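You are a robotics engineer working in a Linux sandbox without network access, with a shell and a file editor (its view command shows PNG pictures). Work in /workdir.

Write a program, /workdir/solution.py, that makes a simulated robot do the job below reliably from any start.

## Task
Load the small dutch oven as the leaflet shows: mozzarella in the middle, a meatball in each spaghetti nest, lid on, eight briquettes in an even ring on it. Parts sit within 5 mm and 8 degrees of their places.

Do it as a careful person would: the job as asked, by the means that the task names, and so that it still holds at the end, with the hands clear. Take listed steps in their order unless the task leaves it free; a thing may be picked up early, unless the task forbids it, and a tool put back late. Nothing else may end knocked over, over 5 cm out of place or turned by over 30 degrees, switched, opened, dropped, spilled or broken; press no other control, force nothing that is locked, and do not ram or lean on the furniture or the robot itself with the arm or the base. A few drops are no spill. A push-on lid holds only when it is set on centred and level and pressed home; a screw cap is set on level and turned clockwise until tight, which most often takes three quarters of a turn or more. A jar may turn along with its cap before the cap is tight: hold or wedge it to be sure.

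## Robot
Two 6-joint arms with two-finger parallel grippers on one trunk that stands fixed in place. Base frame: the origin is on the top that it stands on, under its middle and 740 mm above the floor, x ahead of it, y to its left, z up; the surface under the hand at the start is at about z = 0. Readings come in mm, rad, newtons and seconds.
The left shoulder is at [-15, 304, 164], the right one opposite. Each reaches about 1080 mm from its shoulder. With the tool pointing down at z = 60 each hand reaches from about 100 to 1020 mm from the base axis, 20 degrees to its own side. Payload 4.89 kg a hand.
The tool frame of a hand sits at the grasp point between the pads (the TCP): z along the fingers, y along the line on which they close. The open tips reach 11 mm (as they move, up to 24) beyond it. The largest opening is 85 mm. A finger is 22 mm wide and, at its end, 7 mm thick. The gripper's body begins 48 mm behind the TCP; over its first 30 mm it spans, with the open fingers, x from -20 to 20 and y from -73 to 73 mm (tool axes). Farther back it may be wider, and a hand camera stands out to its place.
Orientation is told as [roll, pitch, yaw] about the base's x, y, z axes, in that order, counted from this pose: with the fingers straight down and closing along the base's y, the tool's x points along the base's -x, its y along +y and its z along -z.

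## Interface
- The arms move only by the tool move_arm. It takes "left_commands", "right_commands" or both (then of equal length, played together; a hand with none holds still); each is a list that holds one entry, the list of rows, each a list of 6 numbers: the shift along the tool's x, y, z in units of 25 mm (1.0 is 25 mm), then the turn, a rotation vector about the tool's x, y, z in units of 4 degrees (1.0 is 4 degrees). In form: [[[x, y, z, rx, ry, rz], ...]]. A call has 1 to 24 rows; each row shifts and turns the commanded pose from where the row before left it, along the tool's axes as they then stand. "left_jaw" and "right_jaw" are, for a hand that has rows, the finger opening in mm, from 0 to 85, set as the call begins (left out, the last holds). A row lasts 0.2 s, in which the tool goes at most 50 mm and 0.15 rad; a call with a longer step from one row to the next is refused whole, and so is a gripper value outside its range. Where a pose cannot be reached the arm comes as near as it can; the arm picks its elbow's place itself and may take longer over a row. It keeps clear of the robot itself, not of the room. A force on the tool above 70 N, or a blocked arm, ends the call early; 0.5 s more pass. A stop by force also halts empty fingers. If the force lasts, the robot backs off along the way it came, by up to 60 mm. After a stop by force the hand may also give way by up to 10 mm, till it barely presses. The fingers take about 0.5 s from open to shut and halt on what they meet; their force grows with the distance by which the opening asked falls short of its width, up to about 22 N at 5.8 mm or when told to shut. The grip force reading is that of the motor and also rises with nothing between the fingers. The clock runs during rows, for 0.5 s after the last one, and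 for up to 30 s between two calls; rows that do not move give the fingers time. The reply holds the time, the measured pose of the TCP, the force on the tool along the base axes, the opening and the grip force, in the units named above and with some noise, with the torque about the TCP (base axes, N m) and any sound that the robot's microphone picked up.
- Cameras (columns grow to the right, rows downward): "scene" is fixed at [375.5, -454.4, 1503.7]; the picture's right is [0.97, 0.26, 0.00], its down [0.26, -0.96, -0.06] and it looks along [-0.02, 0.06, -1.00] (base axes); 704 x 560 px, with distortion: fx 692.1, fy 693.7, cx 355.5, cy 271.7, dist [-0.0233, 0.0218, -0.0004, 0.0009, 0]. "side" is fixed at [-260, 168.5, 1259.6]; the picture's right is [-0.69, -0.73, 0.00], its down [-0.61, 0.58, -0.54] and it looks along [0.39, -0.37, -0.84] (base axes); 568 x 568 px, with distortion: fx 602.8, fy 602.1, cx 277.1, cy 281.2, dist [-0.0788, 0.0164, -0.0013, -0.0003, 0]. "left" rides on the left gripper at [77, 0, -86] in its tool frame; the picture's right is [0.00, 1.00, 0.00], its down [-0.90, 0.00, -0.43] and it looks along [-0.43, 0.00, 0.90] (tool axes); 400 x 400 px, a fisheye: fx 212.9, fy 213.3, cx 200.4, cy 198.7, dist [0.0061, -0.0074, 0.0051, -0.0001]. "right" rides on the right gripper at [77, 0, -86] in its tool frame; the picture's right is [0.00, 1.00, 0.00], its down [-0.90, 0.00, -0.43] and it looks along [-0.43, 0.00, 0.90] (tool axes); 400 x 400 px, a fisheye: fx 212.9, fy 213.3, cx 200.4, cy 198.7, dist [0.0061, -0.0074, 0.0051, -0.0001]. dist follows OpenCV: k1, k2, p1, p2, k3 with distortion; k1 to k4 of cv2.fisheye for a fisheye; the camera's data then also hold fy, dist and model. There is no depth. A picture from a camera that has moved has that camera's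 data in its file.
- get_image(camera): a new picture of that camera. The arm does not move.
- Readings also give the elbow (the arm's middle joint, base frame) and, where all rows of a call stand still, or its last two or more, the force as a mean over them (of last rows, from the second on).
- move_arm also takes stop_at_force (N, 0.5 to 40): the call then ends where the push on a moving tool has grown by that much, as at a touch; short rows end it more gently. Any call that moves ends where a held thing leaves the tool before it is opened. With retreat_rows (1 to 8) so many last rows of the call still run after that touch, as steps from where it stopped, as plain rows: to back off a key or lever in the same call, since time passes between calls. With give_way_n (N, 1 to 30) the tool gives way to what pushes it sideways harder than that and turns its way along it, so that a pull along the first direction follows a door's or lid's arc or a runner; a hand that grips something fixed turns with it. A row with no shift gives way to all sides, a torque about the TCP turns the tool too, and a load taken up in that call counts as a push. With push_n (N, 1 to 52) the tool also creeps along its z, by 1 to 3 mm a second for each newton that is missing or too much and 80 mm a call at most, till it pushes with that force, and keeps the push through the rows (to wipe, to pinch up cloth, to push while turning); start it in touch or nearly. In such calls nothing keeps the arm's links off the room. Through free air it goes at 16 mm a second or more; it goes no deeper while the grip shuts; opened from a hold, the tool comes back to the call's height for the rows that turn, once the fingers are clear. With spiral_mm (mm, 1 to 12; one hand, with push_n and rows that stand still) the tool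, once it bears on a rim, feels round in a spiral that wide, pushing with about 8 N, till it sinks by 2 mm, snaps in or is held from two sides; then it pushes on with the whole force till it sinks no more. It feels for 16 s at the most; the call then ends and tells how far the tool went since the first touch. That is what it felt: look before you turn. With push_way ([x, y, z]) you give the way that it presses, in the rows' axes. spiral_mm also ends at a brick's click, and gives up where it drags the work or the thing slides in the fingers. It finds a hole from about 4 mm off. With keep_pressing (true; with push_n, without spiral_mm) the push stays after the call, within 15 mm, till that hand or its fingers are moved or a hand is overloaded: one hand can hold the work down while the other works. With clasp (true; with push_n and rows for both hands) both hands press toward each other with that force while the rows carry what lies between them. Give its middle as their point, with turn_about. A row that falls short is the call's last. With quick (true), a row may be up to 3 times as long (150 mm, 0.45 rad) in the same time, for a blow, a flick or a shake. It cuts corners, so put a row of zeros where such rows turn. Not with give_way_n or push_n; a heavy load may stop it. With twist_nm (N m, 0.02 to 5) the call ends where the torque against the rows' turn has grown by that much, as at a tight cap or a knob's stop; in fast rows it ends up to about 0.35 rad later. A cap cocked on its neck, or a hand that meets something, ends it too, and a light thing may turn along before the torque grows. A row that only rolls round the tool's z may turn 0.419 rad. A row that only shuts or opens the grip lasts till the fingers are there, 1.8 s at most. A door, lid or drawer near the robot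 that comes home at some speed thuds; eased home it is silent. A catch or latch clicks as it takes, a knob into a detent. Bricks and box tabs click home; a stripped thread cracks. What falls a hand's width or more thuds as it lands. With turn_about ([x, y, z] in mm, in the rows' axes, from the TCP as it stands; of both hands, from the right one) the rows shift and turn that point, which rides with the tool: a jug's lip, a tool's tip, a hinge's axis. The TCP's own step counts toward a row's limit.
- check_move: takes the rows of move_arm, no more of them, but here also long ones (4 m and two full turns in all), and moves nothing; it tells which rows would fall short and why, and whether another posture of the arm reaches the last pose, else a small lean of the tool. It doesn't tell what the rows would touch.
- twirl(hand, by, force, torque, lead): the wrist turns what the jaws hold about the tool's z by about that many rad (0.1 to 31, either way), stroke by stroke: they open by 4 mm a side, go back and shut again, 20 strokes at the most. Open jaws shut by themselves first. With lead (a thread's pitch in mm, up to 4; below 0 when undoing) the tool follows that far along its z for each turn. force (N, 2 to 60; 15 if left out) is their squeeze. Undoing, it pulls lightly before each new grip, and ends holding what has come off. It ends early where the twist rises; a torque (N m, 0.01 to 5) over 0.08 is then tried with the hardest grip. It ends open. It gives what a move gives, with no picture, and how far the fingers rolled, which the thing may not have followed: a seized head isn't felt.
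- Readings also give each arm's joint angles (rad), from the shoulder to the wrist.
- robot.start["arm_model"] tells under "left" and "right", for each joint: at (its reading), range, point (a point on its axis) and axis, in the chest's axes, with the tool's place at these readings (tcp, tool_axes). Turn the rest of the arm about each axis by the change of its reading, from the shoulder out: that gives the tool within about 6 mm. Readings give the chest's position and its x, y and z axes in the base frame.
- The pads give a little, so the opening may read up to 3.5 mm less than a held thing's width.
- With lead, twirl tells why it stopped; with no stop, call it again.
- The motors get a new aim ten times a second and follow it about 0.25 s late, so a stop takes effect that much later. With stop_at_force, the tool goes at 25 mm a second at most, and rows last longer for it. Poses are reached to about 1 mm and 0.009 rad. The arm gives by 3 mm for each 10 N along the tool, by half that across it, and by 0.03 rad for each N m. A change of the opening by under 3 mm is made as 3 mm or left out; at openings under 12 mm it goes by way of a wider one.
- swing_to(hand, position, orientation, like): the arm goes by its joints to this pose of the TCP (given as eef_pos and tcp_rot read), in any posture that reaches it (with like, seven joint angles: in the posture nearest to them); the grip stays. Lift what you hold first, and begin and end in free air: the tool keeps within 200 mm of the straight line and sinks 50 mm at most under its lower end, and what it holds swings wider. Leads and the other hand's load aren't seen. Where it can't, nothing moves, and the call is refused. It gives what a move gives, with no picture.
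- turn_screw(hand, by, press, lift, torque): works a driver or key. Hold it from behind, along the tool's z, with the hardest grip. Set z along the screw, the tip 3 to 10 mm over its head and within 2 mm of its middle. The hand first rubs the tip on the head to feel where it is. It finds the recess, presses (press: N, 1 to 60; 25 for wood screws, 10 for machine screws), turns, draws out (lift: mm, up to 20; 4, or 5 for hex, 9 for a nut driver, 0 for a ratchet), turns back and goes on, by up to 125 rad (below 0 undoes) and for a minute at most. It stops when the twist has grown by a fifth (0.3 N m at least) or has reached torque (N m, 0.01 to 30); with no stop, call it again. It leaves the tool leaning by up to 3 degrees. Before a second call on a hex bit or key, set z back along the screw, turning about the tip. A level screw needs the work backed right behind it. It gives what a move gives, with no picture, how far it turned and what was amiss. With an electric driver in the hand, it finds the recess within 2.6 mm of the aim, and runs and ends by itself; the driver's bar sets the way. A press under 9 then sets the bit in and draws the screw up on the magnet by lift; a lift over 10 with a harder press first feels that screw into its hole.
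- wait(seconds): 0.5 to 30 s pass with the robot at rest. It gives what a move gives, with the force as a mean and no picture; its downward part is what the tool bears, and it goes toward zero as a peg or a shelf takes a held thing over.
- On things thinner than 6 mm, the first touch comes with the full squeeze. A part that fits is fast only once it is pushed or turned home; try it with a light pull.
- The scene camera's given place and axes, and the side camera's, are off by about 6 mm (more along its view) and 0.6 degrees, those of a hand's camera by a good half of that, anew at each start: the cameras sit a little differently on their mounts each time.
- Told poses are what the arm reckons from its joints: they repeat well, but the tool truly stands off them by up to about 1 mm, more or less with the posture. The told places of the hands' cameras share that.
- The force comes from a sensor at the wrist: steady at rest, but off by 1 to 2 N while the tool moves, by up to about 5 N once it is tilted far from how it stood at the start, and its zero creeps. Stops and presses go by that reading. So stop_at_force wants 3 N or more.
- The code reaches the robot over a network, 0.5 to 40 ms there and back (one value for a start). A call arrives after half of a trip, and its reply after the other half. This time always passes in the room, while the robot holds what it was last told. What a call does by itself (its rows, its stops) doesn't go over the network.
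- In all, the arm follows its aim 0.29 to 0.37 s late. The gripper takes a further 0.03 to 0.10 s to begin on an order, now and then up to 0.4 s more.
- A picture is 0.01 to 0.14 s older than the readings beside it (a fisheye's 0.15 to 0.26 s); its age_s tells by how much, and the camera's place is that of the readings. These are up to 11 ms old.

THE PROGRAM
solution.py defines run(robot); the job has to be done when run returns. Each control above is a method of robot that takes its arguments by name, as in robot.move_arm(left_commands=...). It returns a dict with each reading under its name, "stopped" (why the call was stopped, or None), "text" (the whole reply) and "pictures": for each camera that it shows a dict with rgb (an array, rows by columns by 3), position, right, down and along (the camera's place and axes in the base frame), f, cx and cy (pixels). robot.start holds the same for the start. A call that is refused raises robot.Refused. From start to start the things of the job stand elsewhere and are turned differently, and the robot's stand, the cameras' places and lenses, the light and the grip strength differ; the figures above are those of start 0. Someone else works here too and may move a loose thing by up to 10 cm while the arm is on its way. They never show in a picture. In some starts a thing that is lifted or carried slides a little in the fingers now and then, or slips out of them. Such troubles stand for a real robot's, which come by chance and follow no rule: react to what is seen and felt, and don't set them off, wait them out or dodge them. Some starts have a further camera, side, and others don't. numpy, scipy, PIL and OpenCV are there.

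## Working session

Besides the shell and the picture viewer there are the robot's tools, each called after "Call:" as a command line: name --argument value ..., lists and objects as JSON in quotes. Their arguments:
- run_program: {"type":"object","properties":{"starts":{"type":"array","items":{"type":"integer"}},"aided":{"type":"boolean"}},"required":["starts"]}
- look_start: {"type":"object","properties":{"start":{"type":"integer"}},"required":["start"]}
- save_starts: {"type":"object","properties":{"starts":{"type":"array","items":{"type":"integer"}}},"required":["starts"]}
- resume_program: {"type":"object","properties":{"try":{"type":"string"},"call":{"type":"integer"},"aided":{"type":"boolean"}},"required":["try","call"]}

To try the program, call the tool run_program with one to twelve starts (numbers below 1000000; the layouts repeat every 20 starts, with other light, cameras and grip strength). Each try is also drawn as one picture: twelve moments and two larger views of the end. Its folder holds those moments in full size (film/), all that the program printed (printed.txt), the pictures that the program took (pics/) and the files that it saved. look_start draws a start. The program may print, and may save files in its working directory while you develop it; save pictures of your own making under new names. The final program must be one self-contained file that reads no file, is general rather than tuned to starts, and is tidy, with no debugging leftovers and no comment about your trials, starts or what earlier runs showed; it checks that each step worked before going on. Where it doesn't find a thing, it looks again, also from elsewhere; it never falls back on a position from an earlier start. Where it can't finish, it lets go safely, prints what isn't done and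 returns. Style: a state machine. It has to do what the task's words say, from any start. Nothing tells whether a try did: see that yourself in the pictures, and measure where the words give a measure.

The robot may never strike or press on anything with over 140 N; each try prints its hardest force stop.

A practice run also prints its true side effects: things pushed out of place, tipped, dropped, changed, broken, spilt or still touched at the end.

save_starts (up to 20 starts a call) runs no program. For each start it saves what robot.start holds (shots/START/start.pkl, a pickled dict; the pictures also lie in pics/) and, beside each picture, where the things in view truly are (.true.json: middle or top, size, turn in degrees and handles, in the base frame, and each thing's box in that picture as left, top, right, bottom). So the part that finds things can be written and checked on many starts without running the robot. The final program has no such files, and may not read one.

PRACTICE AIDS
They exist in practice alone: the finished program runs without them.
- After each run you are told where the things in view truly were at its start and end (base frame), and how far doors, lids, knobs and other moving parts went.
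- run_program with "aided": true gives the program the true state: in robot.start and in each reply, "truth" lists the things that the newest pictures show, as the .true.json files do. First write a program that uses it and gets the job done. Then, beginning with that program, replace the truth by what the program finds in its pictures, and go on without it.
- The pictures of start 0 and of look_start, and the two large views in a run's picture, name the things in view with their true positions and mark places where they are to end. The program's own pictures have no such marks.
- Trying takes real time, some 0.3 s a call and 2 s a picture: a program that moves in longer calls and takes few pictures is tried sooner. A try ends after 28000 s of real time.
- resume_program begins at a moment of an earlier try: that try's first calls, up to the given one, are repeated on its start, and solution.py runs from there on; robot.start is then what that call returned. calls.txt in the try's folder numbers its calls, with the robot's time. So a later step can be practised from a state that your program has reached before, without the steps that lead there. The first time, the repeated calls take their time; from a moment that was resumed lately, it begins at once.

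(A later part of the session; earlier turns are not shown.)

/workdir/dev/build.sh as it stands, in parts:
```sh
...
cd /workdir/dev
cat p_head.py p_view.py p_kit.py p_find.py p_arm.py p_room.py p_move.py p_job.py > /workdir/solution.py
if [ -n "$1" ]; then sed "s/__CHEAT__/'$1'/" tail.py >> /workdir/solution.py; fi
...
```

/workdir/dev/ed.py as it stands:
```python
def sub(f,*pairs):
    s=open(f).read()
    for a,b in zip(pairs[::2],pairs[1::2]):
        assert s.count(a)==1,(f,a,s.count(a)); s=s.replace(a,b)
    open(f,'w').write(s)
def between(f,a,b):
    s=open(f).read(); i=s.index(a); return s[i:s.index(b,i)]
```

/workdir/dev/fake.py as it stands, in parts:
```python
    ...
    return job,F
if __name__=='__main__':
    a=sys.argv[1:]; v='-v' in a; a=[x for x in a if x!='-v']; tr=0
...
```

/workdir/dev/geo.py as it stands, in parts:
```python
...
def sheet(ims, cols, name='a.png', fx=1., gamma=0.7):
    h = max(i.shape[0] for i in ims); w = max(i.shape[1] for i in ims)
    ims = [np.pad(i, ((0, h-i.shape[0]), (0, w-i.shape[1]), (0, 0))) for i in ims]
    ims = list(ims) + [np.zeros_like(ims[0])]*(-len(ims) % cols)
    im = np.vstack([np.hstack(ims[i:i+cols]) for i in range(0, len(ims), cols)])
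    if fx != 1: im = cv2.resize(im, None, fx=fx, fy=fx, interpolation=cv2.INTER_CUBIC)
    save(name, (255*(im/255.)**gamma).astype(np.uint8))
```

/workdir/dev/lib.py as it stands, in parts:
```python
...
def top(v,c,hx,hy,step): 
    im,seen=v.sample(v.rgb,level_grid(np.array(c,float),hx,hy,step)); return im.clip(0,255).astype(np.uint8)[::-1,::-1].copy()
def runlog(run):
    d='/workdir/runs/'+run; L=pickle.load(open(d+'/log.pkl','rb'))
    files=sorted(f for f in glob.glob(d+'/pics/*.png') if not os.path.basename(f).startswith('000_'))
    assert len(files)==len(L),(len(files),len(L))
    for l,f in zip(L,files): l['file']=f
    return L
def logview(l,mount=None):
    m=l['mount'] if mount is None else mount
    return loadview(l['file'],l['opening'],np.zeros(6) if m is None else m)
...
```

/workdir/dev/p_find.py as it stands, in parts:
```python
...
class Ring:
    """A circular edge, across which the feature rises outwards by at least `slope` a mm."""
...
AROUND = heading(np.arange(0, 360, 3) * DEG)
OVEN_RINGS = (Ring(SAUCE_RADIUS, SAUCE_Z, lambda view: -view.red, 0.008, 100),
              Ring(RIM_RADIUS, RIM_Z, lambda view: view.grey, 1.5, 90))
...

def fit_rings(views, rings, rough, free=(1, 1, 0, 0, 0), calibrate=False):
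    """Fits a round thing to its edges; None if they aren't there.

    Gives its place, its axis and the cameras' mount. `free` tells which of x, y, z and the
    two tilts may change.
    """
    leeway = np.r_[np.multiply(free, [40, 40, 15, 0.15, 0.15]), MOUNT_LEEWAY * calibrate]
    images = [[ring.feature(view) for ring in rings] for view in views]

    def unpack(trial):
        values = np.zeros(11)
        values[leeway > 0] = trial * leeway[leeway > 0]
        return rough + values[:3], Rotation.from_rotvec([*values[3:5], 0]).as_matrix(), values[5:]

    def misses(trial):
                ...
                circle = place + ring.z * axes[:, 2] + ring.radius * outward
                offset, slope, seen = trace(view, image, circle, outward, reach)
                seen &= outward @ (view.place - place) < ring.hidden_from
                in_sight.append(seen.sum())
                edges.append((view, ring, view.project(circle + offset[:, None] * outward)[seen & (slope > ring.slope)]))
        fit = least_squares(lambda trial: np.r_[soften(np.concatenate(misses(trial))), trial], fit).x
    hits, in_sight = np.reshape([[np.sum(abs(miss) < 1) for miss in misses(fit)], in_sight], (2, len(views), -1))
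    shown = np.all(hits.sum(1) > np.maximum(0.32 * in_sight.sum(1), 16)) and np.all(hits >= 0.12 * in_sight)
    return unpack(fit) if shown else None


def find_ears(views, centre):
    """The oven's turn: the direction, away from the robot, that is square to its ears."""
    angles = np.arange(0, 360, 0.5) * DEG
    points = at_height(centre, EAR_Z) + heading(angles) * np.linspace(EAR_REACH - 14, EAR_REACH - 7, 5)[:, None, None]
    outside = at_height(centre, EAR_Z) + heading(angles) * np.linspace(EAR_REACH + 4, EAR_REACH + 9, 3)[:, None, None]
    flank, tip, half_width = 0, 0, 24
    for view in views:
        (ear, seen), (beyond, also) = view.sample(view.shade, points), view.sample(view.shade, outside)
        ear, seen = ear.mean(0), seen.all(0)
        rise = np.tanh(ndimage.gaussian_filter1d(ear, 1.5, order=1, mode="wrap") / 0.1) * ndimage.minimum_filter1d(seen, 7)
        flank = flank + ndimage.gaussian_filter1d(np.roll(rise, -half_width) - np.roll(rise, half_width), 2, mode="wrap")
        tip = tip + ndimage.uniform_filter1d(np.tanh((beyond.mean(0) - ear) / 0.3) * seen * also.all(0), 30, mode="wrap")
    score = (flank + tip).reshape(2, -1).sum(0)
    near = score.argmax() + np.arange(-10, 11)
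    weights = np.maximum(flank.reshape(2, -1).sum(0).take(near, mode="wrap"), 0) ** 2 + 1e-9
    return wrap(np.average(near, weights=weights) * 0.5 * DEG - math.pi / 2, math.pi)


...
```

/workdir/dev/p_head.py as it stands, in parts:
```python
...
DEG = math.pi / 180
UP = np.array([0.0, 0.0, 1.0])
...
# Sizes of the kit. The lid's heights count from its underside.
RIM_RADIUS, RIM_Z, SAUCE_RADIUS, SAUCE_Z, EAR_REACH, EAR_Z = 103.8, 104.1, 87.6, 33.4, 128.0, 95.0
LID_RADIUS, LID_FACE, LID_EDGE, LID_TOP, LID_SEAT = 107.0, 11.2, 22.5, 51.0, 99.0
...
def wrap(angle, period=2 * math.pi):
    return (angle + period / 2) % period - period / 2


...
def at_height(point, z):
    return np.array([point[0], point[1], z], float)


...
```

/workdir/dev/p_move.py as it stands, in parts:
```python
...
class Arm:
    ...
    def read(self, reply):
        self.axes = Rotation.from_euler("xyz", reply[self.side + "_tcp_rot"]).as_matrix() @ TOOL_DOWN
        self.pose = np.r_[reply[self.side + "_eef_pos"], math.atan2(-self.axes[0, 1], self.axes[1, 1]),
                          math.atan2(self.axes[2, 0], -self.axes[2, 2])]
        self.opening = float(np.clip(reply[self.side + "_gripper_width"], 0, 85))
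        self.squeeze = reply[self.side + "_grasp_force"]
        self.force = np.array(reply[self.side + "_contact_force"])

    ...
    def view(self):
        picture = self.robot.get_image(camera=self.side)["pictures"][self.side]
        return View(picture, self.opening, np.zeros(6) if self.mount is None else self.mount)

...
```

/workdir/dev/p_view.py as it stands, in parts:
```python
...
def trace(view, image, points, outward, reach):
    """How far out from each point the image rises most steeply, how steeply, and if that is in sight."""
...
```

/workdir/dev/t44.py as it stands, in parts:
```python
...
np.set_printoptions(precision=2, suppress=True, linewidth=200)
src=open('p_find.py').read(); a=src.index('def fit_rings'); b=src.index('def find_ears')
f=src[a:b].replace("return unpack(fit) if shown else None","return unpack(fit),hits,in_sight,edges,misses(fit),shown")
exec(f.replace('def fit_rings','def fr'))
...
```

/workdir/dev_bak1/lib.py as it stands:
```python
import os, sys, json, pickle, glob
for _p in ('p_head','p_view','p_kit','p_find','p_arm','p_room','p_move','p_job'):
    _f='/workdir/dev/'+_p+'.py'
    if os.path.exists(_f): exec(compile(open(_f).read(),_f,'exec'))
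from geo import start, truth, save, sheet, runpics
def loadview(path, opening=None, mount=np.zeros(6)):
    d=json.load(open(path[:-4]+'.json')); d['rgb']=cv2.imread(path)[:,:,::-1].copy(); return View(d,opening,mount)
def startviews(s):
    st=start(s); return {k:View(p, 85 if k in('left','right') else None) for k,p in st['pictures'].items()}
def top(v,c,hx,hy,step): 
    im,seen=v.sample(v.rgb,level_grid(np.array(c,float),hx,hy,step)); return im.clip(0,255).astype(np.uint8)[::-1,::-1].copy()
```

View /workdir/pics/a.png

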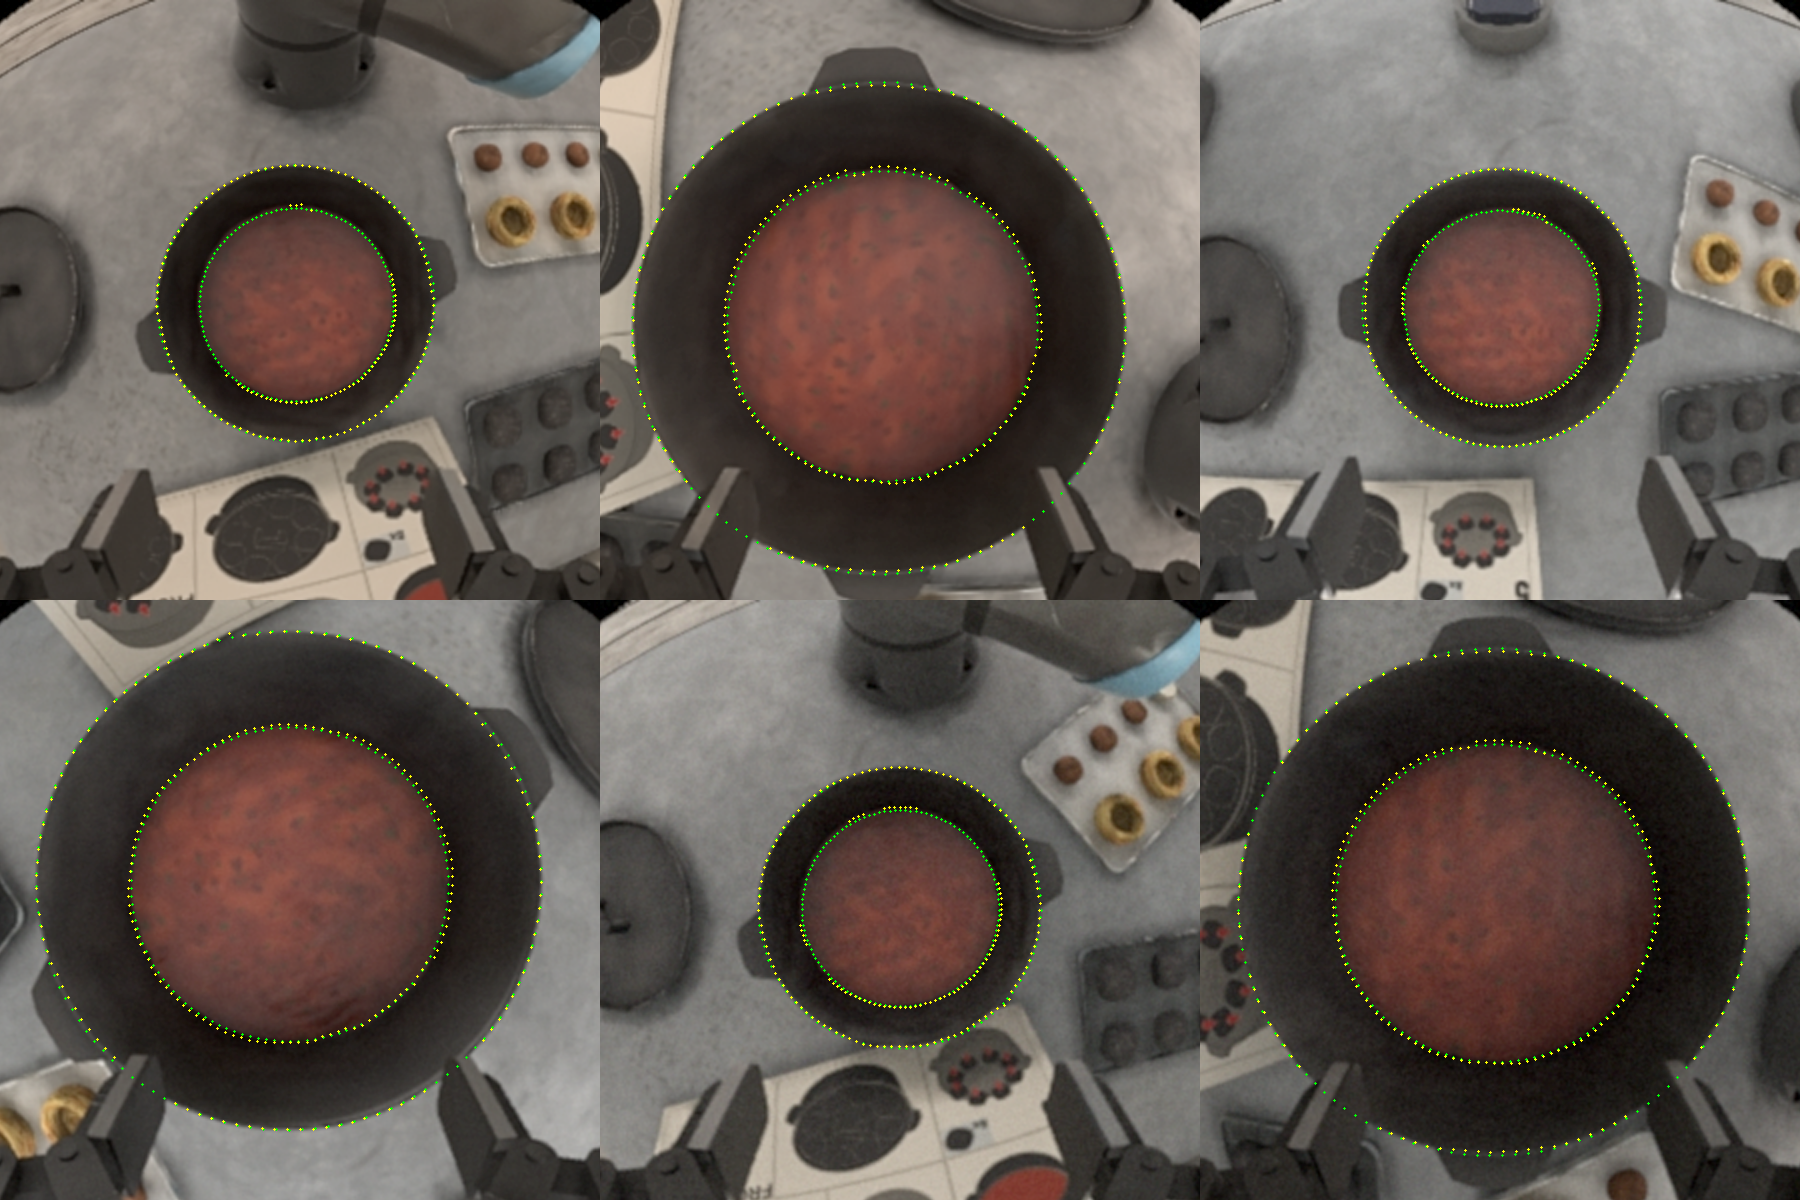

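```bash
cd /workdir/dev; cat > t45.py <<'EOF'
from lib import *
np.set_printoptions(precision=2, suppress=True, linewidth=220)
src=open('p_find.py').read(); a=src.index('def fit_rings'); b=src.index('def find_ears')
f=src[a:b].replace("return unpack(fit) if shown else None","return unpack(fit),hits,in_sight,edges,misses(fit),shown")
exec(f.replace('def fit_rings','def fr'))
def calsets(run):
    L=runlog(run); out=[]; cur=[]
    for l in L:
        if l['state']=='measure' and l['mount'] is None and (not cur or cur[-1]['cam']==l['cam']) and len(cur)<4: cur.append(l)
        else:
            if cur: out.append(cur)
            cur=[]
    return out+([cur] if cur else [])
if __name__=='__main__':
  runs=sorted(os.path.basename(p) for p in glob.glob('/workdir/runs/01[23]_*'))
  for run in runs:
    for cs in calsets(run)[:2]:
        if any('lid' in t['name'] and t['centre'][2]>100 for l in cs for t in l['truth'] or []): continue
        vs=[logview(l) for l in cs]
        (P,ax,m),h,ins,edges,miss,ok=fr(vs,OVEN_RINGS[1:],cs[-1]['oven'][0],calibrate=True)
        row=[]
        for v in vs:
            c=P+UP*SAUCE_Z+AROUND*SAUCE_RADIUS
            r=[]
            for im in (-v.red, v.rgb[...,1]-v.rgb[...,0], -v.rgb[...,0], -v.grey):
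                o,s,seen=trace(v,np.ascontiguousarray(im),c,AROUND,4); r.append(np.median(o[seen]))
                if len(r)==2: sl=np.percentile(s[seen],[10,50]); sd=np.median(abs(o-r[-1])[seen])
            row.append('%s %s %.2f'%(np.array(r),sl.round(1),sd))
        print(run,cs[0]['cam'][0],P[:2],m[:3],m[3:]/DEG,h.ravel().tolist(),'\n     ',' | '.join(row[:3]))
EOF
python t45.py
```

```text
012_start0 r [ 324.24 -399.9 ] [2.43 3.8  0.98] [-0.24  0.3   0.2 ] [104, 90, 93, 83] 
      [2.81 0.21 0.62 0.61] [2.4 3.3] 0.56 | [1.79 0.11 0.48 0.53] [3.7 5. ] 0.43 | [2.04 0.08 0.44 0.45] [3.3 4.2] 0.49
012_start1 r [ 324.84 -249.33] [-1.08 -0.45 -5.96] [-0.55  0.41 -0.28] [109, 93, 90, 101] 
      [2.78 0.47 0.68 0.77] [3.8 5.4] 0.41 | [1.46 0.26 0.69 0.69] [5.4 8.4] 0.33 | [2.05 0.41 0.77 0.91] [4.8 7. ] 0.40
012_start1 l [ 325.68 -250.2 ] [-0.13  3.19 -4.97] [-0.14  0.   -0.02] [110, 97, 94, 100] 
      [2.98 0.68 0.92 1.01] [3.8 5.5] 0.78 | [1.75 0.33 0.97 1.03] [5.1 7.2] 0.38 | [2.28 0.32 0.89 0.96] [4.6 6.4] 0.59
012_start13 r [323.79 -99.88] [-1.42 -1.94  0.87] [-0.32  0.15 -0.09] [114, 101, 112, 100] 
      [ 2.25 -0.12  0.6   0.75] [2.2 5. ] 0.63 | [0.73 0.07 0.58 0.8 ] [4.8 9. ] 0.36 | [1.47 0.04 0.57 0.75] [3.3 6. ] 0.33
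012_start13 l [ 324.53 -100.29] [2.72 0.59 3.67] [0.04 0.45 0.2 ] [113, 98, 107, 96] 
      [2.06 0.   0.51 0.71] [3.6 6.3] 0.53 | [0.78 0.02 0.55 0.8 ] [ 7.  11.1] 0.40 | [1.73 0.18 0.44 0.57] [5.  8.2] 0.46
012_start17 r [ 325.59 -499.17] [0.1  1.9  0.55] [-0.08 -0.   -0.54] [114, 92, 112, 97] 
      [2.52 0.05 0.36 0.55] [3.5 5.4] 0.49 | [ 0.78 -0.05  0.52  0.79] [5.7 9.7] 0.46 | [ 1.1  -0.11  0.36  0.45] [4.3 8.1] 0.56
012_start5 r [324.74  -0.8 ] [0.9  0.05 2.76] [-0.06  0.05 -0.17] [98, 90, 92, 96] 
      [2.84 0.05 0.27 0.31] [1.9 2.6] 0.56 | [1.74 0.43 0.18 0.2 ] [2.6 3.7] 0.29 | [2.3  0.26 0.26 0.24] [2.  3.1] 0.42
012_start5 l [325.64  -0.59] [ 1.32 -1.98  1.02] [-0.38  0.28 -0.02] [100, 86, 101, 80] 
      [2.96 0.16 0.28 0.27] [2.  2.7] 0.53 | [1.82 0.37 0.32 0.29] [3.3 4.5] 0.33 | [2.18 0.15 0.22 0.22] [2.8 3.8] 0.40
012_start9 r [ 275.25 -250.18] [-0.34 -1.54 -0.2 ] [-0.23  0.42 -0.23] [109, 86, 90, 94] 
      [2.66 0.11 0.59 0.61] [1.8 2.7] 0.56 | [1.83 0.27 0.43 0.44] [3.4 4.7] 0.34 | [2.09 0.27 0.43 0.53] [2.6 3.7] 0.39
012_start9 l [ 275.71 -250.08] [ 2.04 -0.94  2.47] [-0.12 -0.08 -0.42] [107, 87, 83, 72] 
      [2.98 0.21 0.65 0.67] [2.2 2.7] 0.64 | [1.64 0.32 0.42 0.41] [3.1 4.1] 0.29 | [2.15 0.14 0.44 0.47] [2.9 3.3] 0.30
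013_start22 r [ 326.62 -500.47] [4.39 0.33 0.46] [ 0.06 -0.04  0.18] [108, 85, 105, 75] 
      [2.64 0.05 0.48 0.59] [3.5 4.3] 0.41 | [1.51 0.14 0.6  0.72] [4.4 6.4] 0.36 | [2.02 0.17 0.45 0.51] [4.1 5.9] 0.40
013_start23 r [ 324.6  -400.03] [ 1.81 -1.83 -0.47] [-0.14  0.18  0.02] [103, 88, 103, 80] 
      [2.33 0.44 0.81 0.89] [3.4 6.3] 0.38 | [1.22 0.4  0.87 1.12] [5.1 8.8] 0.46 | [2.28 0.41 0.74 0.88] [4.6 7.6] 0.46
013_start24 r [ 325.8  -100.07] [-0.98 -0.32  2.32] [-0.32  0.24 -0.59] [109, 98, 106, 101] 
      [2.58 0.01 0.38 0.47] [3.8 4.9] 0.42 | [ 1.19 -0.01  0.35  0.37] [5.4 6.6] 0.32 | [1.83 0.11 0.32 0.41] [4.5 5.8] 0.36
013_start24 l [325.48 -99.71] [-0.67 -0.88  0.08] [-0.35  0.3  -0.28] [106, 93, 101, 106] 
      [2.81 0.01 0.46 0.53] [4.1 4.9] 0.61 | [ 1.27 -0.07  0.29  0.35] [6.2 7.8] 0.32 | [2.01 0.1  0.41 0.46] [5.5 6.6] 0.20
013_start26 r [ 325.15 -500.64] [-1.73  3.86  4.83] [-0.33  0.13  0.  ] [100, 88, 95, 90] 
      [2.67 0.07 0.57 0.64] [2.7 3.7] 0.46 | [1.23 0.22 0.59 0.62] [4.4 6. ] 0.44 | [1.99 0.1  0.39 0.45] [3.6 4.9] 0.64
013_start27 r [ 324.21 -300.25] [-1.76 -0.82 -1.5 ] [ 0.27  0.12 -0.14] [107, 83, 99, 99] 
      [ 2.69 -0.06  0.47  0.57] [3.9 5.6] 0.42 | [ 1.4  -0.06  0.57  0.6 ] [5.5 8.5] 0.48 | [ 2.14 -0.09  0.46  0.55] [4.3 6.8] 0.46
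013_start28 r [ 324.96 -498.83] [ 2.36 -1.34 -6.79] [-0.06  0.41 -0.06] [106, 93, 107, 96] 
      [3.1  0.14 0.44 0.46] [1.9 2.8] 0.61 | [2.15 0.22 0.25 0.25] [3.8 5. ] 0.28 | [3.17 0.34 0.44 0.47] [1.8 3. ] 0.47
013_start28 r [ 324.98 -499.09] [ 3.96 -1.32 -6.76] [-0.06  0.08  0.13] [97, 91, 97, 96] 
      [2.24 0.33 0.32 0.32] [3.1 4.3] 0.33 | [3.14 0.01 0.19 0.2 ] [2.3 3. ] 0.45 | [3.01 0.11 0.38 0.41] [2.6 3.4] 0.65
013_start30 r [324.59   0.81] [-0.95  1.97 -3.37] [-0.2   0.11  0.16] [107, 94, 105, 108] 
      [3.13 0.63 0.66 0.68] [2.1 3.4] 0.52 | [2.16 0.31 0.41 0.44] [3.1 4.6] 0.31 | [3.14 0.39 0.48 0.48] [2.2 3.4] 0.58
013_start30 r [324.81   0.74] [-0.33  2.4  -3.2 ] [-0.16  0.05 -0.02] [106, 105, 90, 104] 
      [3.03 0.08 0.38 0.48] [2.4 3.3] 0.40 | [3.03 0.32 0.47 0.51] [2.5 3.2] 0.39 | [2.11 0.43 0.47 0.48] [3.4 4.8] 0.35
013_start31 r [ 323.73 -349.47] [ 1.   -0.35  5.58] [-0.43  0.21  0.2 ] [104, 97, 98, 77] 
      [2.97 0.21 0.69 0.71] [3.  3.7] 0.51 | [1.48 0.14 0.32 0.31] [5.  6.1] 0.37 | [2.25 0.26 0.4  0.38] [3.6 5. ] 0.41
013_start31 l [ 324.73 -350.15] [1.47 0.73 4.37] [-0.02 -0.12  0.59] [106, 93, 106, 111] 
      [2.7  0.05 0.61 0.65] [2.5 3.8] 0.61 | [1.5  0.26 0.4  0.39] [4.  5.4] 0.31 | [1.99 0.05 0.4  0.46] [3.6 5. ] 0.75
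013_start32 r [ 324.18 -500.66] [-3.22  0.42  0.94] [ 0.29 -0.07 -0.  ] [109, 90, 106, 91] 
      [2.78 0.17 0.53 0.58] [3.  3.8] 0.34 | [1.46 0.26 0.78 0.87] [4.3 6.6] 0.47 | [2.32 0.35 0.55 0.63] [3.5 5. ] 0.46
013_start34 r [ 326.15 -499.77] [-1.43  2.16  0.15] [ 0.18 -0.15  0.34] [102, 88, 99, 101] 
      [2.93 0.47 0.47 0.52] [1.7 2.5] 0.52 | [2.19 0.44 0.42 0.42] [3.2 3.9] 0.34 | [2.87 0.48 0.37 0.31] [2.1 2.7] 0.63
013_start34 r [ 326.49 -499.99] [-0.77  1.23 -0.09] [-0.07 -0.27  0.3 ] [103, 88, 97, 96] 
      [2.95 0.33 0.49 0.51] [1.5 2.6] 0.72 | [2.01 0.41 0.39 0.37] [2.7 3.9] 0.35 | [2.76 0.45 0.29 0.23] [1.7 2.8] 0.57
013_start35 r [325.27   0.95] [1.35 3.08 3.25] [-0.35  0.27  0.13] [93, 100, 92, 101] 
      [2.79 0.23 0.25 0.23] [2.4 3.4] 0.57 | [1.95 0.35 0.36 0.34] [3.7 5.4] 0.25 | [2.99 0.04 0.26 0.29] [1.9 3. ] 0.46
013_start35 r [325.5    0.55] [1.01 1.54 2.65] [-0.68  0.48 -0.52] [99, 99, 105, 92] 
      [3.07 0.33 0.38 0.38] [2.  3.2] 0.53 | [2.93 0.03 0.46 0.5 ] [2.1 3.2] 0.61 | [2.22 0.13 0.35 0.39] [3.1 4.9] 0.35
013_start36 r [ 324.46 -198.97] [-4.15 -3.13  7.03] [-0.31  0.43  0.42] [104, 83, 77, 85] 
      [2.42 0.09 0.73 0.8 ] [2.7 3.9] 0.68 | [1.07 0.17 0.28 0.33] [4.  5.3] 0.31 | [1.41 0.22 0.35 0.4 ] [3.3 4.4] 0.64
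013_start36 l [ 324.61 -200.21] [ 0.99 -2.95 -3.05] [-0.02  0.03 -0.23] [105, 96, 89, 88] 
      [ 2.77 -0.08  0.32  0.43] [3.  3.9] 0.39 | [1.43 0.05 0.24 0.25] [4.3 5.5] 0.29 | [ 2.01 -0.16  0.16  0.2 ] [3.3 4.7] 0.37
```

```bash
cd /workdir/dev; python - <<'EOF'
from ed import *
sub('p_find.py',"Ring(SAUCE_RADIUS, SAUCE_Z, lambda view: -view.red, 0.008, 100)","Ring(SAUCE_RADIUS, SAUCE_Z, lambda view: view.rgb[..., 1] - view.rgb[..., 0], 0.8, 100)")
sub('p_head.py',"103.8, 104.1, 87.6, 33.4","103.8, 104.1, 87.8, 33.4")
EOF
cat > t46.py <<'EOF'
from t45 import *
runs=sorted(os.path.basename(p) for p in glob.glob('/workdir/runs/01[23]_*'))
M={}
for run in runs:
    for cs in calsets(run)[:2]:
        if any('lid' in t['name'] and t['centre'][2]>100 for l in cs for t in l['truth'] or []): continue
        vs=[logview(l) for l in cs]; P=cs[0]['oven'][0]; oks=[]; ps=[]
        for n in range(1,len(vs)+1):
            (P,ax,m),h,ins,edges,miss,ok=fr(vs[:n],OVEN_RINGS,P,calibrate=True); oks.append(int(ok)); ps.append(wrap(P[:2],25))
        M.setdefault((run,cs[0]['cam']),m)
        print(run,cs[0]['cam'][0],oks,ps[0].round(1),ps[-1],m[:3],m[3:]/DEG,(h/ins).min(0))
pickle.dump(M,open('mounts.pkl','wb'))
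EOF
python t46.py
```

```text
012_start0 r [1, 1, 1, 1] [-5.9 -3.9] [-0.28  0.15] [1.38 3.62 0.8 ] [-0.32  0.48  0.17] [0.85 0.72]
012_start1 r [1, 1, 1, 1] [-2.5  1.6] [0.21 0.7 ] [-1.61 -1.42 -6.09] [-0.73  0.51 -0.28] [0.87 0.78]
012_start1 l [1, 1, 1, 1] [-3.5 -0.6] [ 0.94 -0.44] [-0.96  3.82 -4.72] [-0.02  0.15 -0.01] [0.78 0.8 ]
012_start13 r [1, 1, 1, 1] [-2.   3.1] [-0.88  0.09] [-2.05 -2.71  0.61] [-0.48  0.27 -0.07] [0.78 0.93]
012_start13 l [1, 1, 1, 1] [-3.3 -2.1] [-0.32 -0.32] [2.29 0.76 3.62] [0.07 0.55 0.19] [0.85 0.87]
012_start17 r [1, 1, 1, 1] [-1.5  3.7] [1.   0.83] [-1.39  1.93  0.38] [-0.14  0.3  -0.57] [0.89 0.83]
012_start5 r [1, 1, 1, 1] [-0.4 -1.4] [-0.26 -0.82] [ 0.79 -0.15  2.74] [-0.11  0.08 -0.18] [0.89 0.81]
012_start5 l [1, 1, 1, 1] [ 1.6 -1.7] [ 0.86 -0.64] [ 0.23 -2.24  0.96] [-0.45  0.5  -0.  ] [0.91 0.8 ]
012_start9 r [1, 1, 1, 1] [-0.7 -0.1] [ 0.53 -0.15] [-0.64 -2.17 -0.29] [-0.35  0.48 -0.32] [0.75 0.76]
012_start9 l [1, 1, 1, 1] [ 0.5 -0.3] [ 0.8  -0.14] [ 1.62 -0.36  2.54] [ 0.01  0.02 -0.47] [0.76 0.67]
013_start22 r [1, 1, 1, 1] [-1.2 -4.8] [ 1.94 -0.48] [3.92 0.38 0.36] [0.03 0.03 0.18] [0.88 0.78]
013_start23 r [1, 1, 1, 1] [ 1.4 -0. ] [-0.06 -0.06] [ 1.   -2.65 -0.49] [-0.32  0.32  0.02] [0.85 0.82]
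013_start24 r [1, 1, 1, 1] [-0.9  0.7] [ 0.99 -0.06] [-1.38 -0.71  2.14] [-0.41  0.32 -0.59] [0.9  0.88]
013_start24 l [1, 1, 1, 1] [-1.   1.8] [0.64 0.26] [-0.87 -0.83 -0.06] [-0.35  0.36 -0.34] [0.92 0.87]
013_start26 r [1, 1, 1, 1] [-4.9  4.4] [ 0.56 -0.81] [-2.84  3.57  4.66] [-0.45  0.35 -0.03] [0.89 0.79]
013_start27 r [1, 1, 1, 1] [-1.2  3. ] [-0.46 -0.09] [-2.71 -1.59 -1.8 ] [ 0.08  0.29 -0.12] [0.93 0.78]
013_start28 r [1, 1, 1, 1] [ 3.6 -4.1] [-0.18  0.99] [ 2.81 -2.16 -6.87] [-0.21  0.34 -0.21] [0.81 0.88]
013_start28 r [1, 1, 1, 1] [-3.1 -2.1] [-0.12  0.84] [ 4.06 -1.74 -6.79] [-0.15  0.05  0.17] [0.86 0.77]
013_start30 r [1, 1, 1, 1] [-2.2  0.3] [-0.38  0.76] [-0.7   2.04 -3.23] [-0.19  0.03  0.27] [0.74 0.85]
013_start30 r [1, 1, 1, 1] [2.1 1.3] [-0.28  0.72] [-0.68  2.14 -3.12] [-0.2  0.1 -0. ] [0.82 0.83]
013_start31 r [1, 1, 1, 1] [-3.6 -0.6] [-1.04  0.45] [ 0.38 -0.68  5.51] [-0.5   0.32  0.19] [0.87 0.73]
013_start31 l [1, 1, 1, 1] [-1.4 -1.5] [-0.26 -0.45] [0.29 0.18 3.97] [-0.14  0.1   0.76] [0.85 0.83]
013_start32 r [1, 1, 1, 1] [0.8 2.9] [-0.53 -0.74] [-3.88 -0.03  0.81] [ 0.15  0.07 -0.04] [0.94 0.84]
013_start34 r [1, 1, 1, 1] [2.4 2.4] [1.16 0.03] [-1.51  1.42  0.12] [ 0.02 -0.12  0.33] [0.72 0.82]
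013_start34 r [1, 1, 1, 1] [0.3 2.1] [1.21 0.06] [-1.28  0.56 -0.07] [-0.16 -0.17  0.36] [0.72 0.78]
013_start35 r [1, 1, 1, 1] [-3.1 -2.6] [0.22 0.95] [1.73 2.83 3.23] [-0.4   0.21  0.07] [0.82 0.77]
013_start35 r [1, 1, 1, 1] [-2.1  4.2] [0.47 0.63] [0.98 1.97 2.75] [-0.58  0.51 -0.61] [0.78 0.81]
013_start36 r [1, 1, 1, 1] [-2.7  0.9] [-0.66  0.78] [-2.59 -2.01  7.21] [-0.05  0.16  0.13] [0.82 0.65]
013_start36 l [1, 1, 1, 1] [0.7 1.8] [-0.24 -0.34] [ 0.81 -2.19 -3.18] [ 0.12  0.06 -0.27] [0.88 0.82]
```

```bash
cd /workdir/runs; for s in 22 23 24 26 27 31 32 36; do echo "== $s"; grep -E "SNAG|GHOST" 013_start$s/trace.txt | cut -c1-90 | awk '{k=$1" "$2" "$3" "$4" "$5; if($1=="GHOST")k=$0; c[k]++; if(c[k]==1) o[n++]=k} END{for(i=0;i<n;i++) print c[o[i]], o[i]}' | head -14; done
```

```text
== 22
1    GHOST briquette [ 301.8 -405.8   33.4] q0.65
31 SNAG there is no free
2    GHOST briquette [ 301.8 -405.2   33.4] q0.65
1    GHOST briquette [ 300.6 -405.7   33.4] q0.65
1    GHOST briquette [ 301.3 -405.6   33.4] q0.65
1    GHOST briquette [ 302.2 -405.5   33.4] q0.65
1    GHOST briquette [ 301.5 -405.9   33.4] q0.65
1    GHOST briquette [ 302.  -405.4   33.4] q0.65
1    GHOST briquette [ 301.1 -405.6   33.4] q0.65
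1    GHOST briquette [ 302.2 -405.6   33.4] q0.65
1    GHOST briquette [ 301.7 -405.1   33.4] q0.65
1    GHOST briquette [ 300.9 -405.6   33.4] q0.65
1    GHOST briquette [ 301.1 -405.5   33.4] q0.65
1    GHOST briquette [ 301.9 -405.8   33.4] q0.65
== 23
1    GHOST mozzarella [ 301.7 -209.8    4. ] q0.63
5 SNAG the briquette isn't where
1    GHOST briquette [ 311.5 -419.4  110.2] q0.47
1    GHOST briquette [ 321.7 -325.3  110.2] q0.43
1 SNAG the briquette met something
1    GHOST briquette [ 310.9 -422.4  110.2] q0.42
1    GHOST briquette [ 312.9 -479.8  110.2] q0.44
4 SNAG there is no free
1    GHOST briquette [ 327.7 -480.9  110.2] q0.48
1    GHOST briquette [ 322.4 -330.6  110.2] q0.44
1    GHOST briquette [ 331.7 -481.1  110.2] q0.50
== 24
1 SNAG the oven isn't where
1    GHOST mozzarella [211.9 322.1   4. ] q0.66
1    GHOST mozzarella [299.9 132.2   4. ] q0.63
1    GHOST briquette [ 313.4 -119.5  110.2] q0.45
1    GHOST briquette [420.  -98.9 110.2] q0.42
1    GHOST briquette [322.3 -29.6 110.2] q0.48
1    GHOST briquette [ 315.  -117.6  110.2] q0.45
1    GHOST briquette [322.5 -30.  110.2] q0.44
1    GHOST briquette [ 316.2 -119.3  110.2] q0.46
1    GHOST briquette [ 397.2 -103.6  110.2] q0.43
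1    GHOST briquette [419.7 -95.5 110.2] q0.49
1    GHOST briquette [373.6 -41.9 110.2] q0.43
1    GHOST briquette [ 405.5 -108.7  110.2] q0.44
1    GHOST briquette [372.9 -43.1 110.2] q0.44
== 26
1 SNAG stopped in row 15
1    GHOST briquette [ 314.  -518.2  110.2] q0.47
1    GHOST briquette [ 340.8 -490.6  110.2] q0.42
1    GHOST briquette [ 338.3 -526.3  110.2] q0.61
1    GHOST briquette [ 379.9 -452.7  110.2] q0.46
1    GHOST briquette [ 340.4 -492.   110.2] q0.43
1    GHOST briquette [ 335.6 -428.2  110.2] q0.45
1    GHOST briquette [ 332.1 -424.7  110.2] q0.43
1    GHOST briquette [ 339.3 -519.9  110.2] q0.45
1 SNAG the briquette isn't where
1    GHOST briquette [ 332.  -431.6  110.2] q0.45
1    GHOST briquette [ 335.1 -427.4  110.2] q0.46
== 27
1    GHOST mozzarella [281.   99.3   4. ] q0.63
1    GHOST briquette [ 344.1 -289.4  110.2] q0.43
== 31
2 SNAG the mozzarella isn't where
6 SNAG the oven isn't where
1    GHOST briquette [ 372.7 -402.9  110.2] q0.44
1    GHOST briquette [ 310.9 -364.6  110.2] q0.51
1    GHOST briquette [ 309.9 -366.9  110.2] q0.50
1    GHOST briquette [ 369.3 -402.9  110.2] q0.43
1    GHOST briquette [ 302.1 -350.9  110.2] q0.54
1    GHOST briquette [ 315.  -280.6  110.2] q0.45
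1    GHOST briquette [ 315.2 -371.3  110.2] q0.44
1    GHOST briquette [ 311.8 -366.9  110.2] q0.43
1    GHOST briquette [ 310.7 -366.8  110.2] q0.46
== 32
1    GHOST briquette [ 268.  -426.1   33.4] q0.65
1    GHOST briquette [ 267.3 -425.3   33.4] q0.65
1    GHOST briquette [ 267.7 -426.    33.4] q0.65
31 SNAG there is no free
1    GHOST briquette [ 267.3 -426.4   33.4] q0.65
1    GHOST briquette [ 267.5 -425.3   33.4] q0.65
1    GHOST briquette [ 267.1 -426.3   33.4] q0.65
1    GHOST briquette [ 267.6 -426.5   33.4] q0.65
1    GHOST briquette [ 267.  -425.9   33.4] q0.65
1    GHOST briquette [ 267.7 -425.8   33.4] q0.65
1    GHOST briquette [ 267.3 -426.    33.4] q0.65
1    GHOST briquette [ 267.3 -426.6   33.4] q0.65
1    GHOST briquette [ 267.  -426.    33.4] q0.65
1    GHOST briquette [ 267.7 -425.4   33.4] q0.65
== 36
4 SNAG the oven isn't where
1 SNAG the mozzarella isn't where
8 SNAG the fingers missed the
1 SNAG the nest is no
```

```bash
cd /workdir/dev; cat t34.py; python t34.py $(cd ../runs; ls -d 013_*) 2>&1 | cut -c1-160 | head -40; grep -h -E "jaw (4[0-9]|34)\.[0-9]" ../runs/013_*/trace.txt | awk '{print $3, $(NF-2), $NF}' | sort | awk '{a[$1]=a[$1]" "$2"/"$3} END{for(k in a) print k, a[k]}' | cut -c1-400
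```

```text
from lib import *
import sys
np.set_printoptions(precision=1, suppress=True, linewidth=200)
for run in sys.argv[1:]:
    L=runlog(run); s=int(run.split('start')[1])%20
    known={}
    for i,l in enumerate(L):
        for t in l['truth'] or []:
            c=np.array(t['centre'])
            if c[2]>32: continue
            k=known.setdefault(t['name'],[])
            if not any(apart(c,p)<4 for p,_ in k):
                if i>3 and not any(apart(c,x['centre'])<12 for x in truth(s) if x['name']==t['name']): print(run,i,l['state'],l['thing'] and l['thing'][0],t['name'],c,'tilt',t['tilt'])
                k.append((c,i))
013_start23 35 approach lid small oven lid [ 350. -656.   26.] tilt 0
013_start27 36 approach lid small oven lid [ 343. -552.   26.] tilt 0
013_start31 65 approach lid small oven lid [ 322. -658.   26.] tilt 0
013_start31 66 approach lid small oven lid [ 366. -612.   26.] tilt 0
013_start36 28 pick nest frozen meatball [207.  45.  19.] tilt 30
40.7  40.3/0.1
34.2  34.7/2.4 35.1/1.7 35.1/2.5 35.1/2.6 35.2/1.4 35.2/1.9 35.2/2.5 35.3/1.2
46.5  49.1/7.4 49.6/7.5 50.0/7.4 50.1/10.0
42.0  46.4/13.8 46.4/15.0 47.2/15.0 47.6/15.0 47.6/19.9 48.0/19.0 48.0/20.3 48.0/20.8 48.4/22.2 49.2/21.6
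45.0  44.7/0.0 44.7/0.0 44.7/0.0 44.7/0.0 44.7/0.0 44.7/0.0 44.7/0.0 44.7/0.0 44.7/0.1 44.7/0.1 44.7/0.1 44.7/0.1 44.7/0.1 44.7/0.1 44.8/0.0 44.8/0.0 44.8/0.0 44.8/0.0 44.8/0.0 44.8/0.1 44.8/0.1 44.8/0.1 44.8/0.1 44.8/0.1 44.8/0.1 44.8/0.1 44.8/0.1 44.8/0.1 44.8/0.1 44.8/0.2 45.1/0.0 45.1/0.0 45.1/0.1 45.1/0.1 45.2/0.0 45.2/0.0 45.2/0.0 45.2/0.1 45.2/0.1 45.2/0.1 45.2/0.1 45.2/0.2 45.5/0.0 45.5/0.
44.5  44.8/0.1
48.0  49.2/3.9 49.3/4.2 49.7/3.3 49.7/3.7 49.9/5.8 50.0/5.0 50.3/7.8 50.4/5.0 50.4/5.8 50.4/6.1 50.4/7.1 50.7/10.9 50.7/7.9 51.2/6.9 51.3/7.4
46.0  45.9/0.0 45.9/0.0 46.0/0.0 46.0/0.1 46.0/0.1 46.0/0.1 46.1/0.1 46.3/0.0 46.3/0.1 46.4/0.0 46.4/0.0
45.5  45.5/0.1 45.9/0.1 46.1/0.0
40.5  40.7/0.0 40.7/0.1 40.7/0.1 40.8/0.0 40.8/0.0 40.8/0.0 40.8/0.0 40.8/0.1
34.0  33.6/0.3 33.9/0.0
```

```bash
cd /workdir/runs; for s in 22 23 24 26 27 31 32; do echo "== $s"; awk '/^PLACE/{k=$5} /in hand/{print k, $0}' 013_start$s/trace.txt | sed 's/  */ /g; s/in hand //' | awk '{printf "%s | ", substr($1,1,4) substr($0,length($1)+1)} END{print ""}' | cut -c1-1100; done
```

```text
== 22
mozz [ 1.7 0.2 -0.8] tilt 1  | nest [ 3.3 0.2 -1.8] tilt 0  | 
== 23
mozz [ 1.4 0.2 -1. ] tilt 0  | nest [-0.4 0.7 -0.2] tilt 0  | nest [-0.3 0.2 -0.8] tilt 0  | nest [ 0.9 0.5 -0.2] tilt 1  | meat [-0.9 0.1 -0.9] tilt 1  | meat [-0.2 0.5 0.9] tilt 1  | meat [-0.2 0.2 -0.6] tilt 0  | briq [-0.8 0.3 -1.3] tilt 1 yaw 0 | briq [-0.7 0. -1.3] tilt 2 yaw -0 | briq [-0.3 0.5 -1.2] tilt 1 yaw 0 | briq [-1.2 0.2 -1. ] tilt 1 yaw 0 | briq [-0.6 0.1 -1.5] tilt 1 yaw -0 | briq [-0.5 0.7 -0.8] tilt 0 yaw -0 | briq [-8.4 0.4 -1.3] tilt 1 yaw 3 | briq [2. 0.2 2.8] tilt 1 yaw -9 | briq [ 1.8 -0.2 -0.4] tilt 0 yaw -20 | briq [-7. 1. -0.4] tilt 0 yaw -21 | briq [ 0.1 -0.1 -0.1] tilt 1 yaw -0 | briq [ 0.5 -0.2 0.6]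 tilt 1 yaw -0 | briq [-5.9 -0.4 -0.6] tilt 0 yaw -19 | briq [-0. -0.4 0.6] tilt 1 yaw -0 | briq [-2.6 0.3 0.1] tilt 1 yaw -14 | briq [-0.2 0. 0.3] tilt 1 yaw 1 | 
== 24
mozz [ 3. -0.3 -0.9] tilt 0  | nest [ 1. -0.4 1.9] tilt 0  | nest [ 1.4 -0.5 -0.6] tilt 0  | nest [ 2.5 0. -0.6] tilt 0  | meat [ 0.1 -0.4 1.4] tilt 1  | meat [ 0.4 -0.4 0.9] tilt 0  | meat [1.6 0.2 1.7] tilt 1  | briq [-1.7 -0. -0.2] tilt 0 yaw -1 | briq [ 0.4 -0.3 -0.5] tilt 1 yaw -0 | briq [-0.6 0.3 0.8] tilt 0 yaw -0 | briq [ 0.8 -0.1 4.7] tilt 1 yaw 0 | briq [-0.5 0.5 0.4] tilt 0 yaw -0 | briq [-1.2 0. -0.7] tilt 1 yaw -0 | briq [-49.6 -22.6 49.8] tilt 0 yaw 45 | briq [-0.5 0.3 0.5] tilt 0 yaw -0 | briq [-0.9 -0.1 0.2] tilt 0 yaw -0 | 
== 26
mozz [-0.1 -0.2 -1.1] tilt 0  | nest [ 0.2 0.7 -0.7] tilt 0  | nest [-0.6 0.3 0.6] tilt 1  | nest [-0.9 -0.1 -1.1] tilt 0  | meat [-0.5 0.6 3.2] tilt 3  | meat [-0.7 0.7 1. ] tilt 1  | meat [ 0.8 -0.1 -1.1] tilt 3  | briq [ 2.4 -0.4 0.4] tilt 3 yaw -0 | briq [ 1.2 -0.6 -0.7] tilt 1 yaw 1 | briq [ 1.4 -0.3 0.2] tilt 20 yaw 0 | briq [ 1.4 -0.4 0.1] tilt 21 yaw 1 | briq [ 1.8 -0.4 -1.1] tilt 1 yaw 0 | briq [ 0.7 -0.3 -0.2] tilt 0 yaw -1 | briq [ 0.2 0.2 -0.5] tilt 1 yaw 0 | briq [0.6 0.1 0.9] tilt 0 yaw -0 | briq [ 0.9 -0.3 0.2] tilt 1 yaw 0 | briq [-1.5 0.4 2. ] tilt 0 yaw -1 | briq [ 0.2 -0.4 2.3] tilt 1 yaw -1 | briq [2. 0.5 1.1] tilt 1 yaw -0 | 
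== 27
mozz [-0.6 -0.2 -2. ] tilt 1  | nest [-0.1 -0.1 -1.2] tilt 0  | nest [ 0.5 -0.2 0.2] tilt 1  | nest [ 0.7 -0.5 1.1] tilt 0  | meat [-0.4 -0.9 2.9] tilt 3  | meat [-0.6 -0.3 2. ] tilt 1  | meat [-1.1 -0.2 0.4] tilt 0  | briq [ 1.1 0.1 -0.1] tilt 0 yaw -0 | briq [ 1.4 -0.1 -0.3] tilt 0 yaw 0 | briq [0.3 0.1 0.3] tilt 0 yaw -0 | briq [ 0.9 0. -0.6] tilt 1 yaw 0 | briq [-0.1 0. 0.3] tilt 0 yaw 0 | briq [-0.9 -0.5 -0. ] tilt 1 yaw -0 | briq [-0.5 -0. -0.2] tilt 0 yaw 0 | briq [-1.9 0.5 0.6] tilt 0 yaw -0 | 
== 31
mozz [0. 0. 0.8] tilt 0  | nest [ 1.3 -0.3 0.5] tilt 0  | nest [ 0.3 -0.1 -0.3] tilt 0  | nest [-0.2 -0.3 -0.3] tilt 0  | meat [-0.2 0.7 1.6] tilt 0  | meat [ 0.6 -0.1 0.6] tilt 1  | meat [0.7 0.4 1.5] tilt 0  | briq [-0.9 -0.2 -0.3] tilt 2 yaw -0 | briq [-0.8 -0.8 -0.2] tilt 2 yaw -0 | briq [-0.4 -0.6 -0.3] tilt 2 yaw -0 | briq [-0.7 -0.7 -0.8] tilt 2 yaw 0 | briq [ 0.4 0. -0.8] tilt 1 yaw -1 | briq [ 0.6 -0.7 0.5] tilt 2 yaw 0 | briq [-1.7 -0.1 1.9] tilt 0 yaw -0 | briq [-1.3 -1. 1.8] tilt 13 yaw 0 | briq [-1.5 -0.2 1.6] tilt 13 yaw 0 | briq [-1.4 0.1 2.2] tilt 0 yaw -0 | briq [ 2.2 0.6 -2. ] tilt 0 yaw 1 | briq [ 0.3 -0.2 -2.7] tilt 0 yaw -1 | briq [-1.6 -0.3 2.3] tilt 0 yaw 1 | briq [ 0. -0.3 -1.2] tilt 1 yaw 0 | 
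== 32
mozz [ 0.4 -0.2 -0.6] tilt 0  | nest [-0.5 0.2 0.2] tilt 0  | nest [-0.2 -0.2 -1.9] tilt 0  | nest [ 1. -0.3 -0.2] tilt 1  | meat [-0.4 -0.5 0.6] tilt 0  | 
```

```bash
cd /workdir/dev; cat > t47.py <<'EOF'
from lib import *
ims=[]
for run in ('013_start23','013_start24','013_start26','013_start27','013_start31','012_start13','012_start17'):
    L=runlog(run)
    c=[l for l in L if l['state']=='inspect' and sum('briq' in t['name'] and t['centre'][2]>100 for t in l['truth'] or [])>=3]
    if not c: continue
    for l in (c[0],c[-1]):
        v=logview(l); im=top(v,at_height(l['oven'][0],122),112,112,0.5).astype(np.float32)
        m=np.median(im[100:350,100:350]); ims.append(((im-m*0.45)/(m*1.3)*255).clip(0,255).astype(np.uint8))
sheet(ims[:12],4,gamma=1)
EOF
python t47.py
```

```text
(no output)
```

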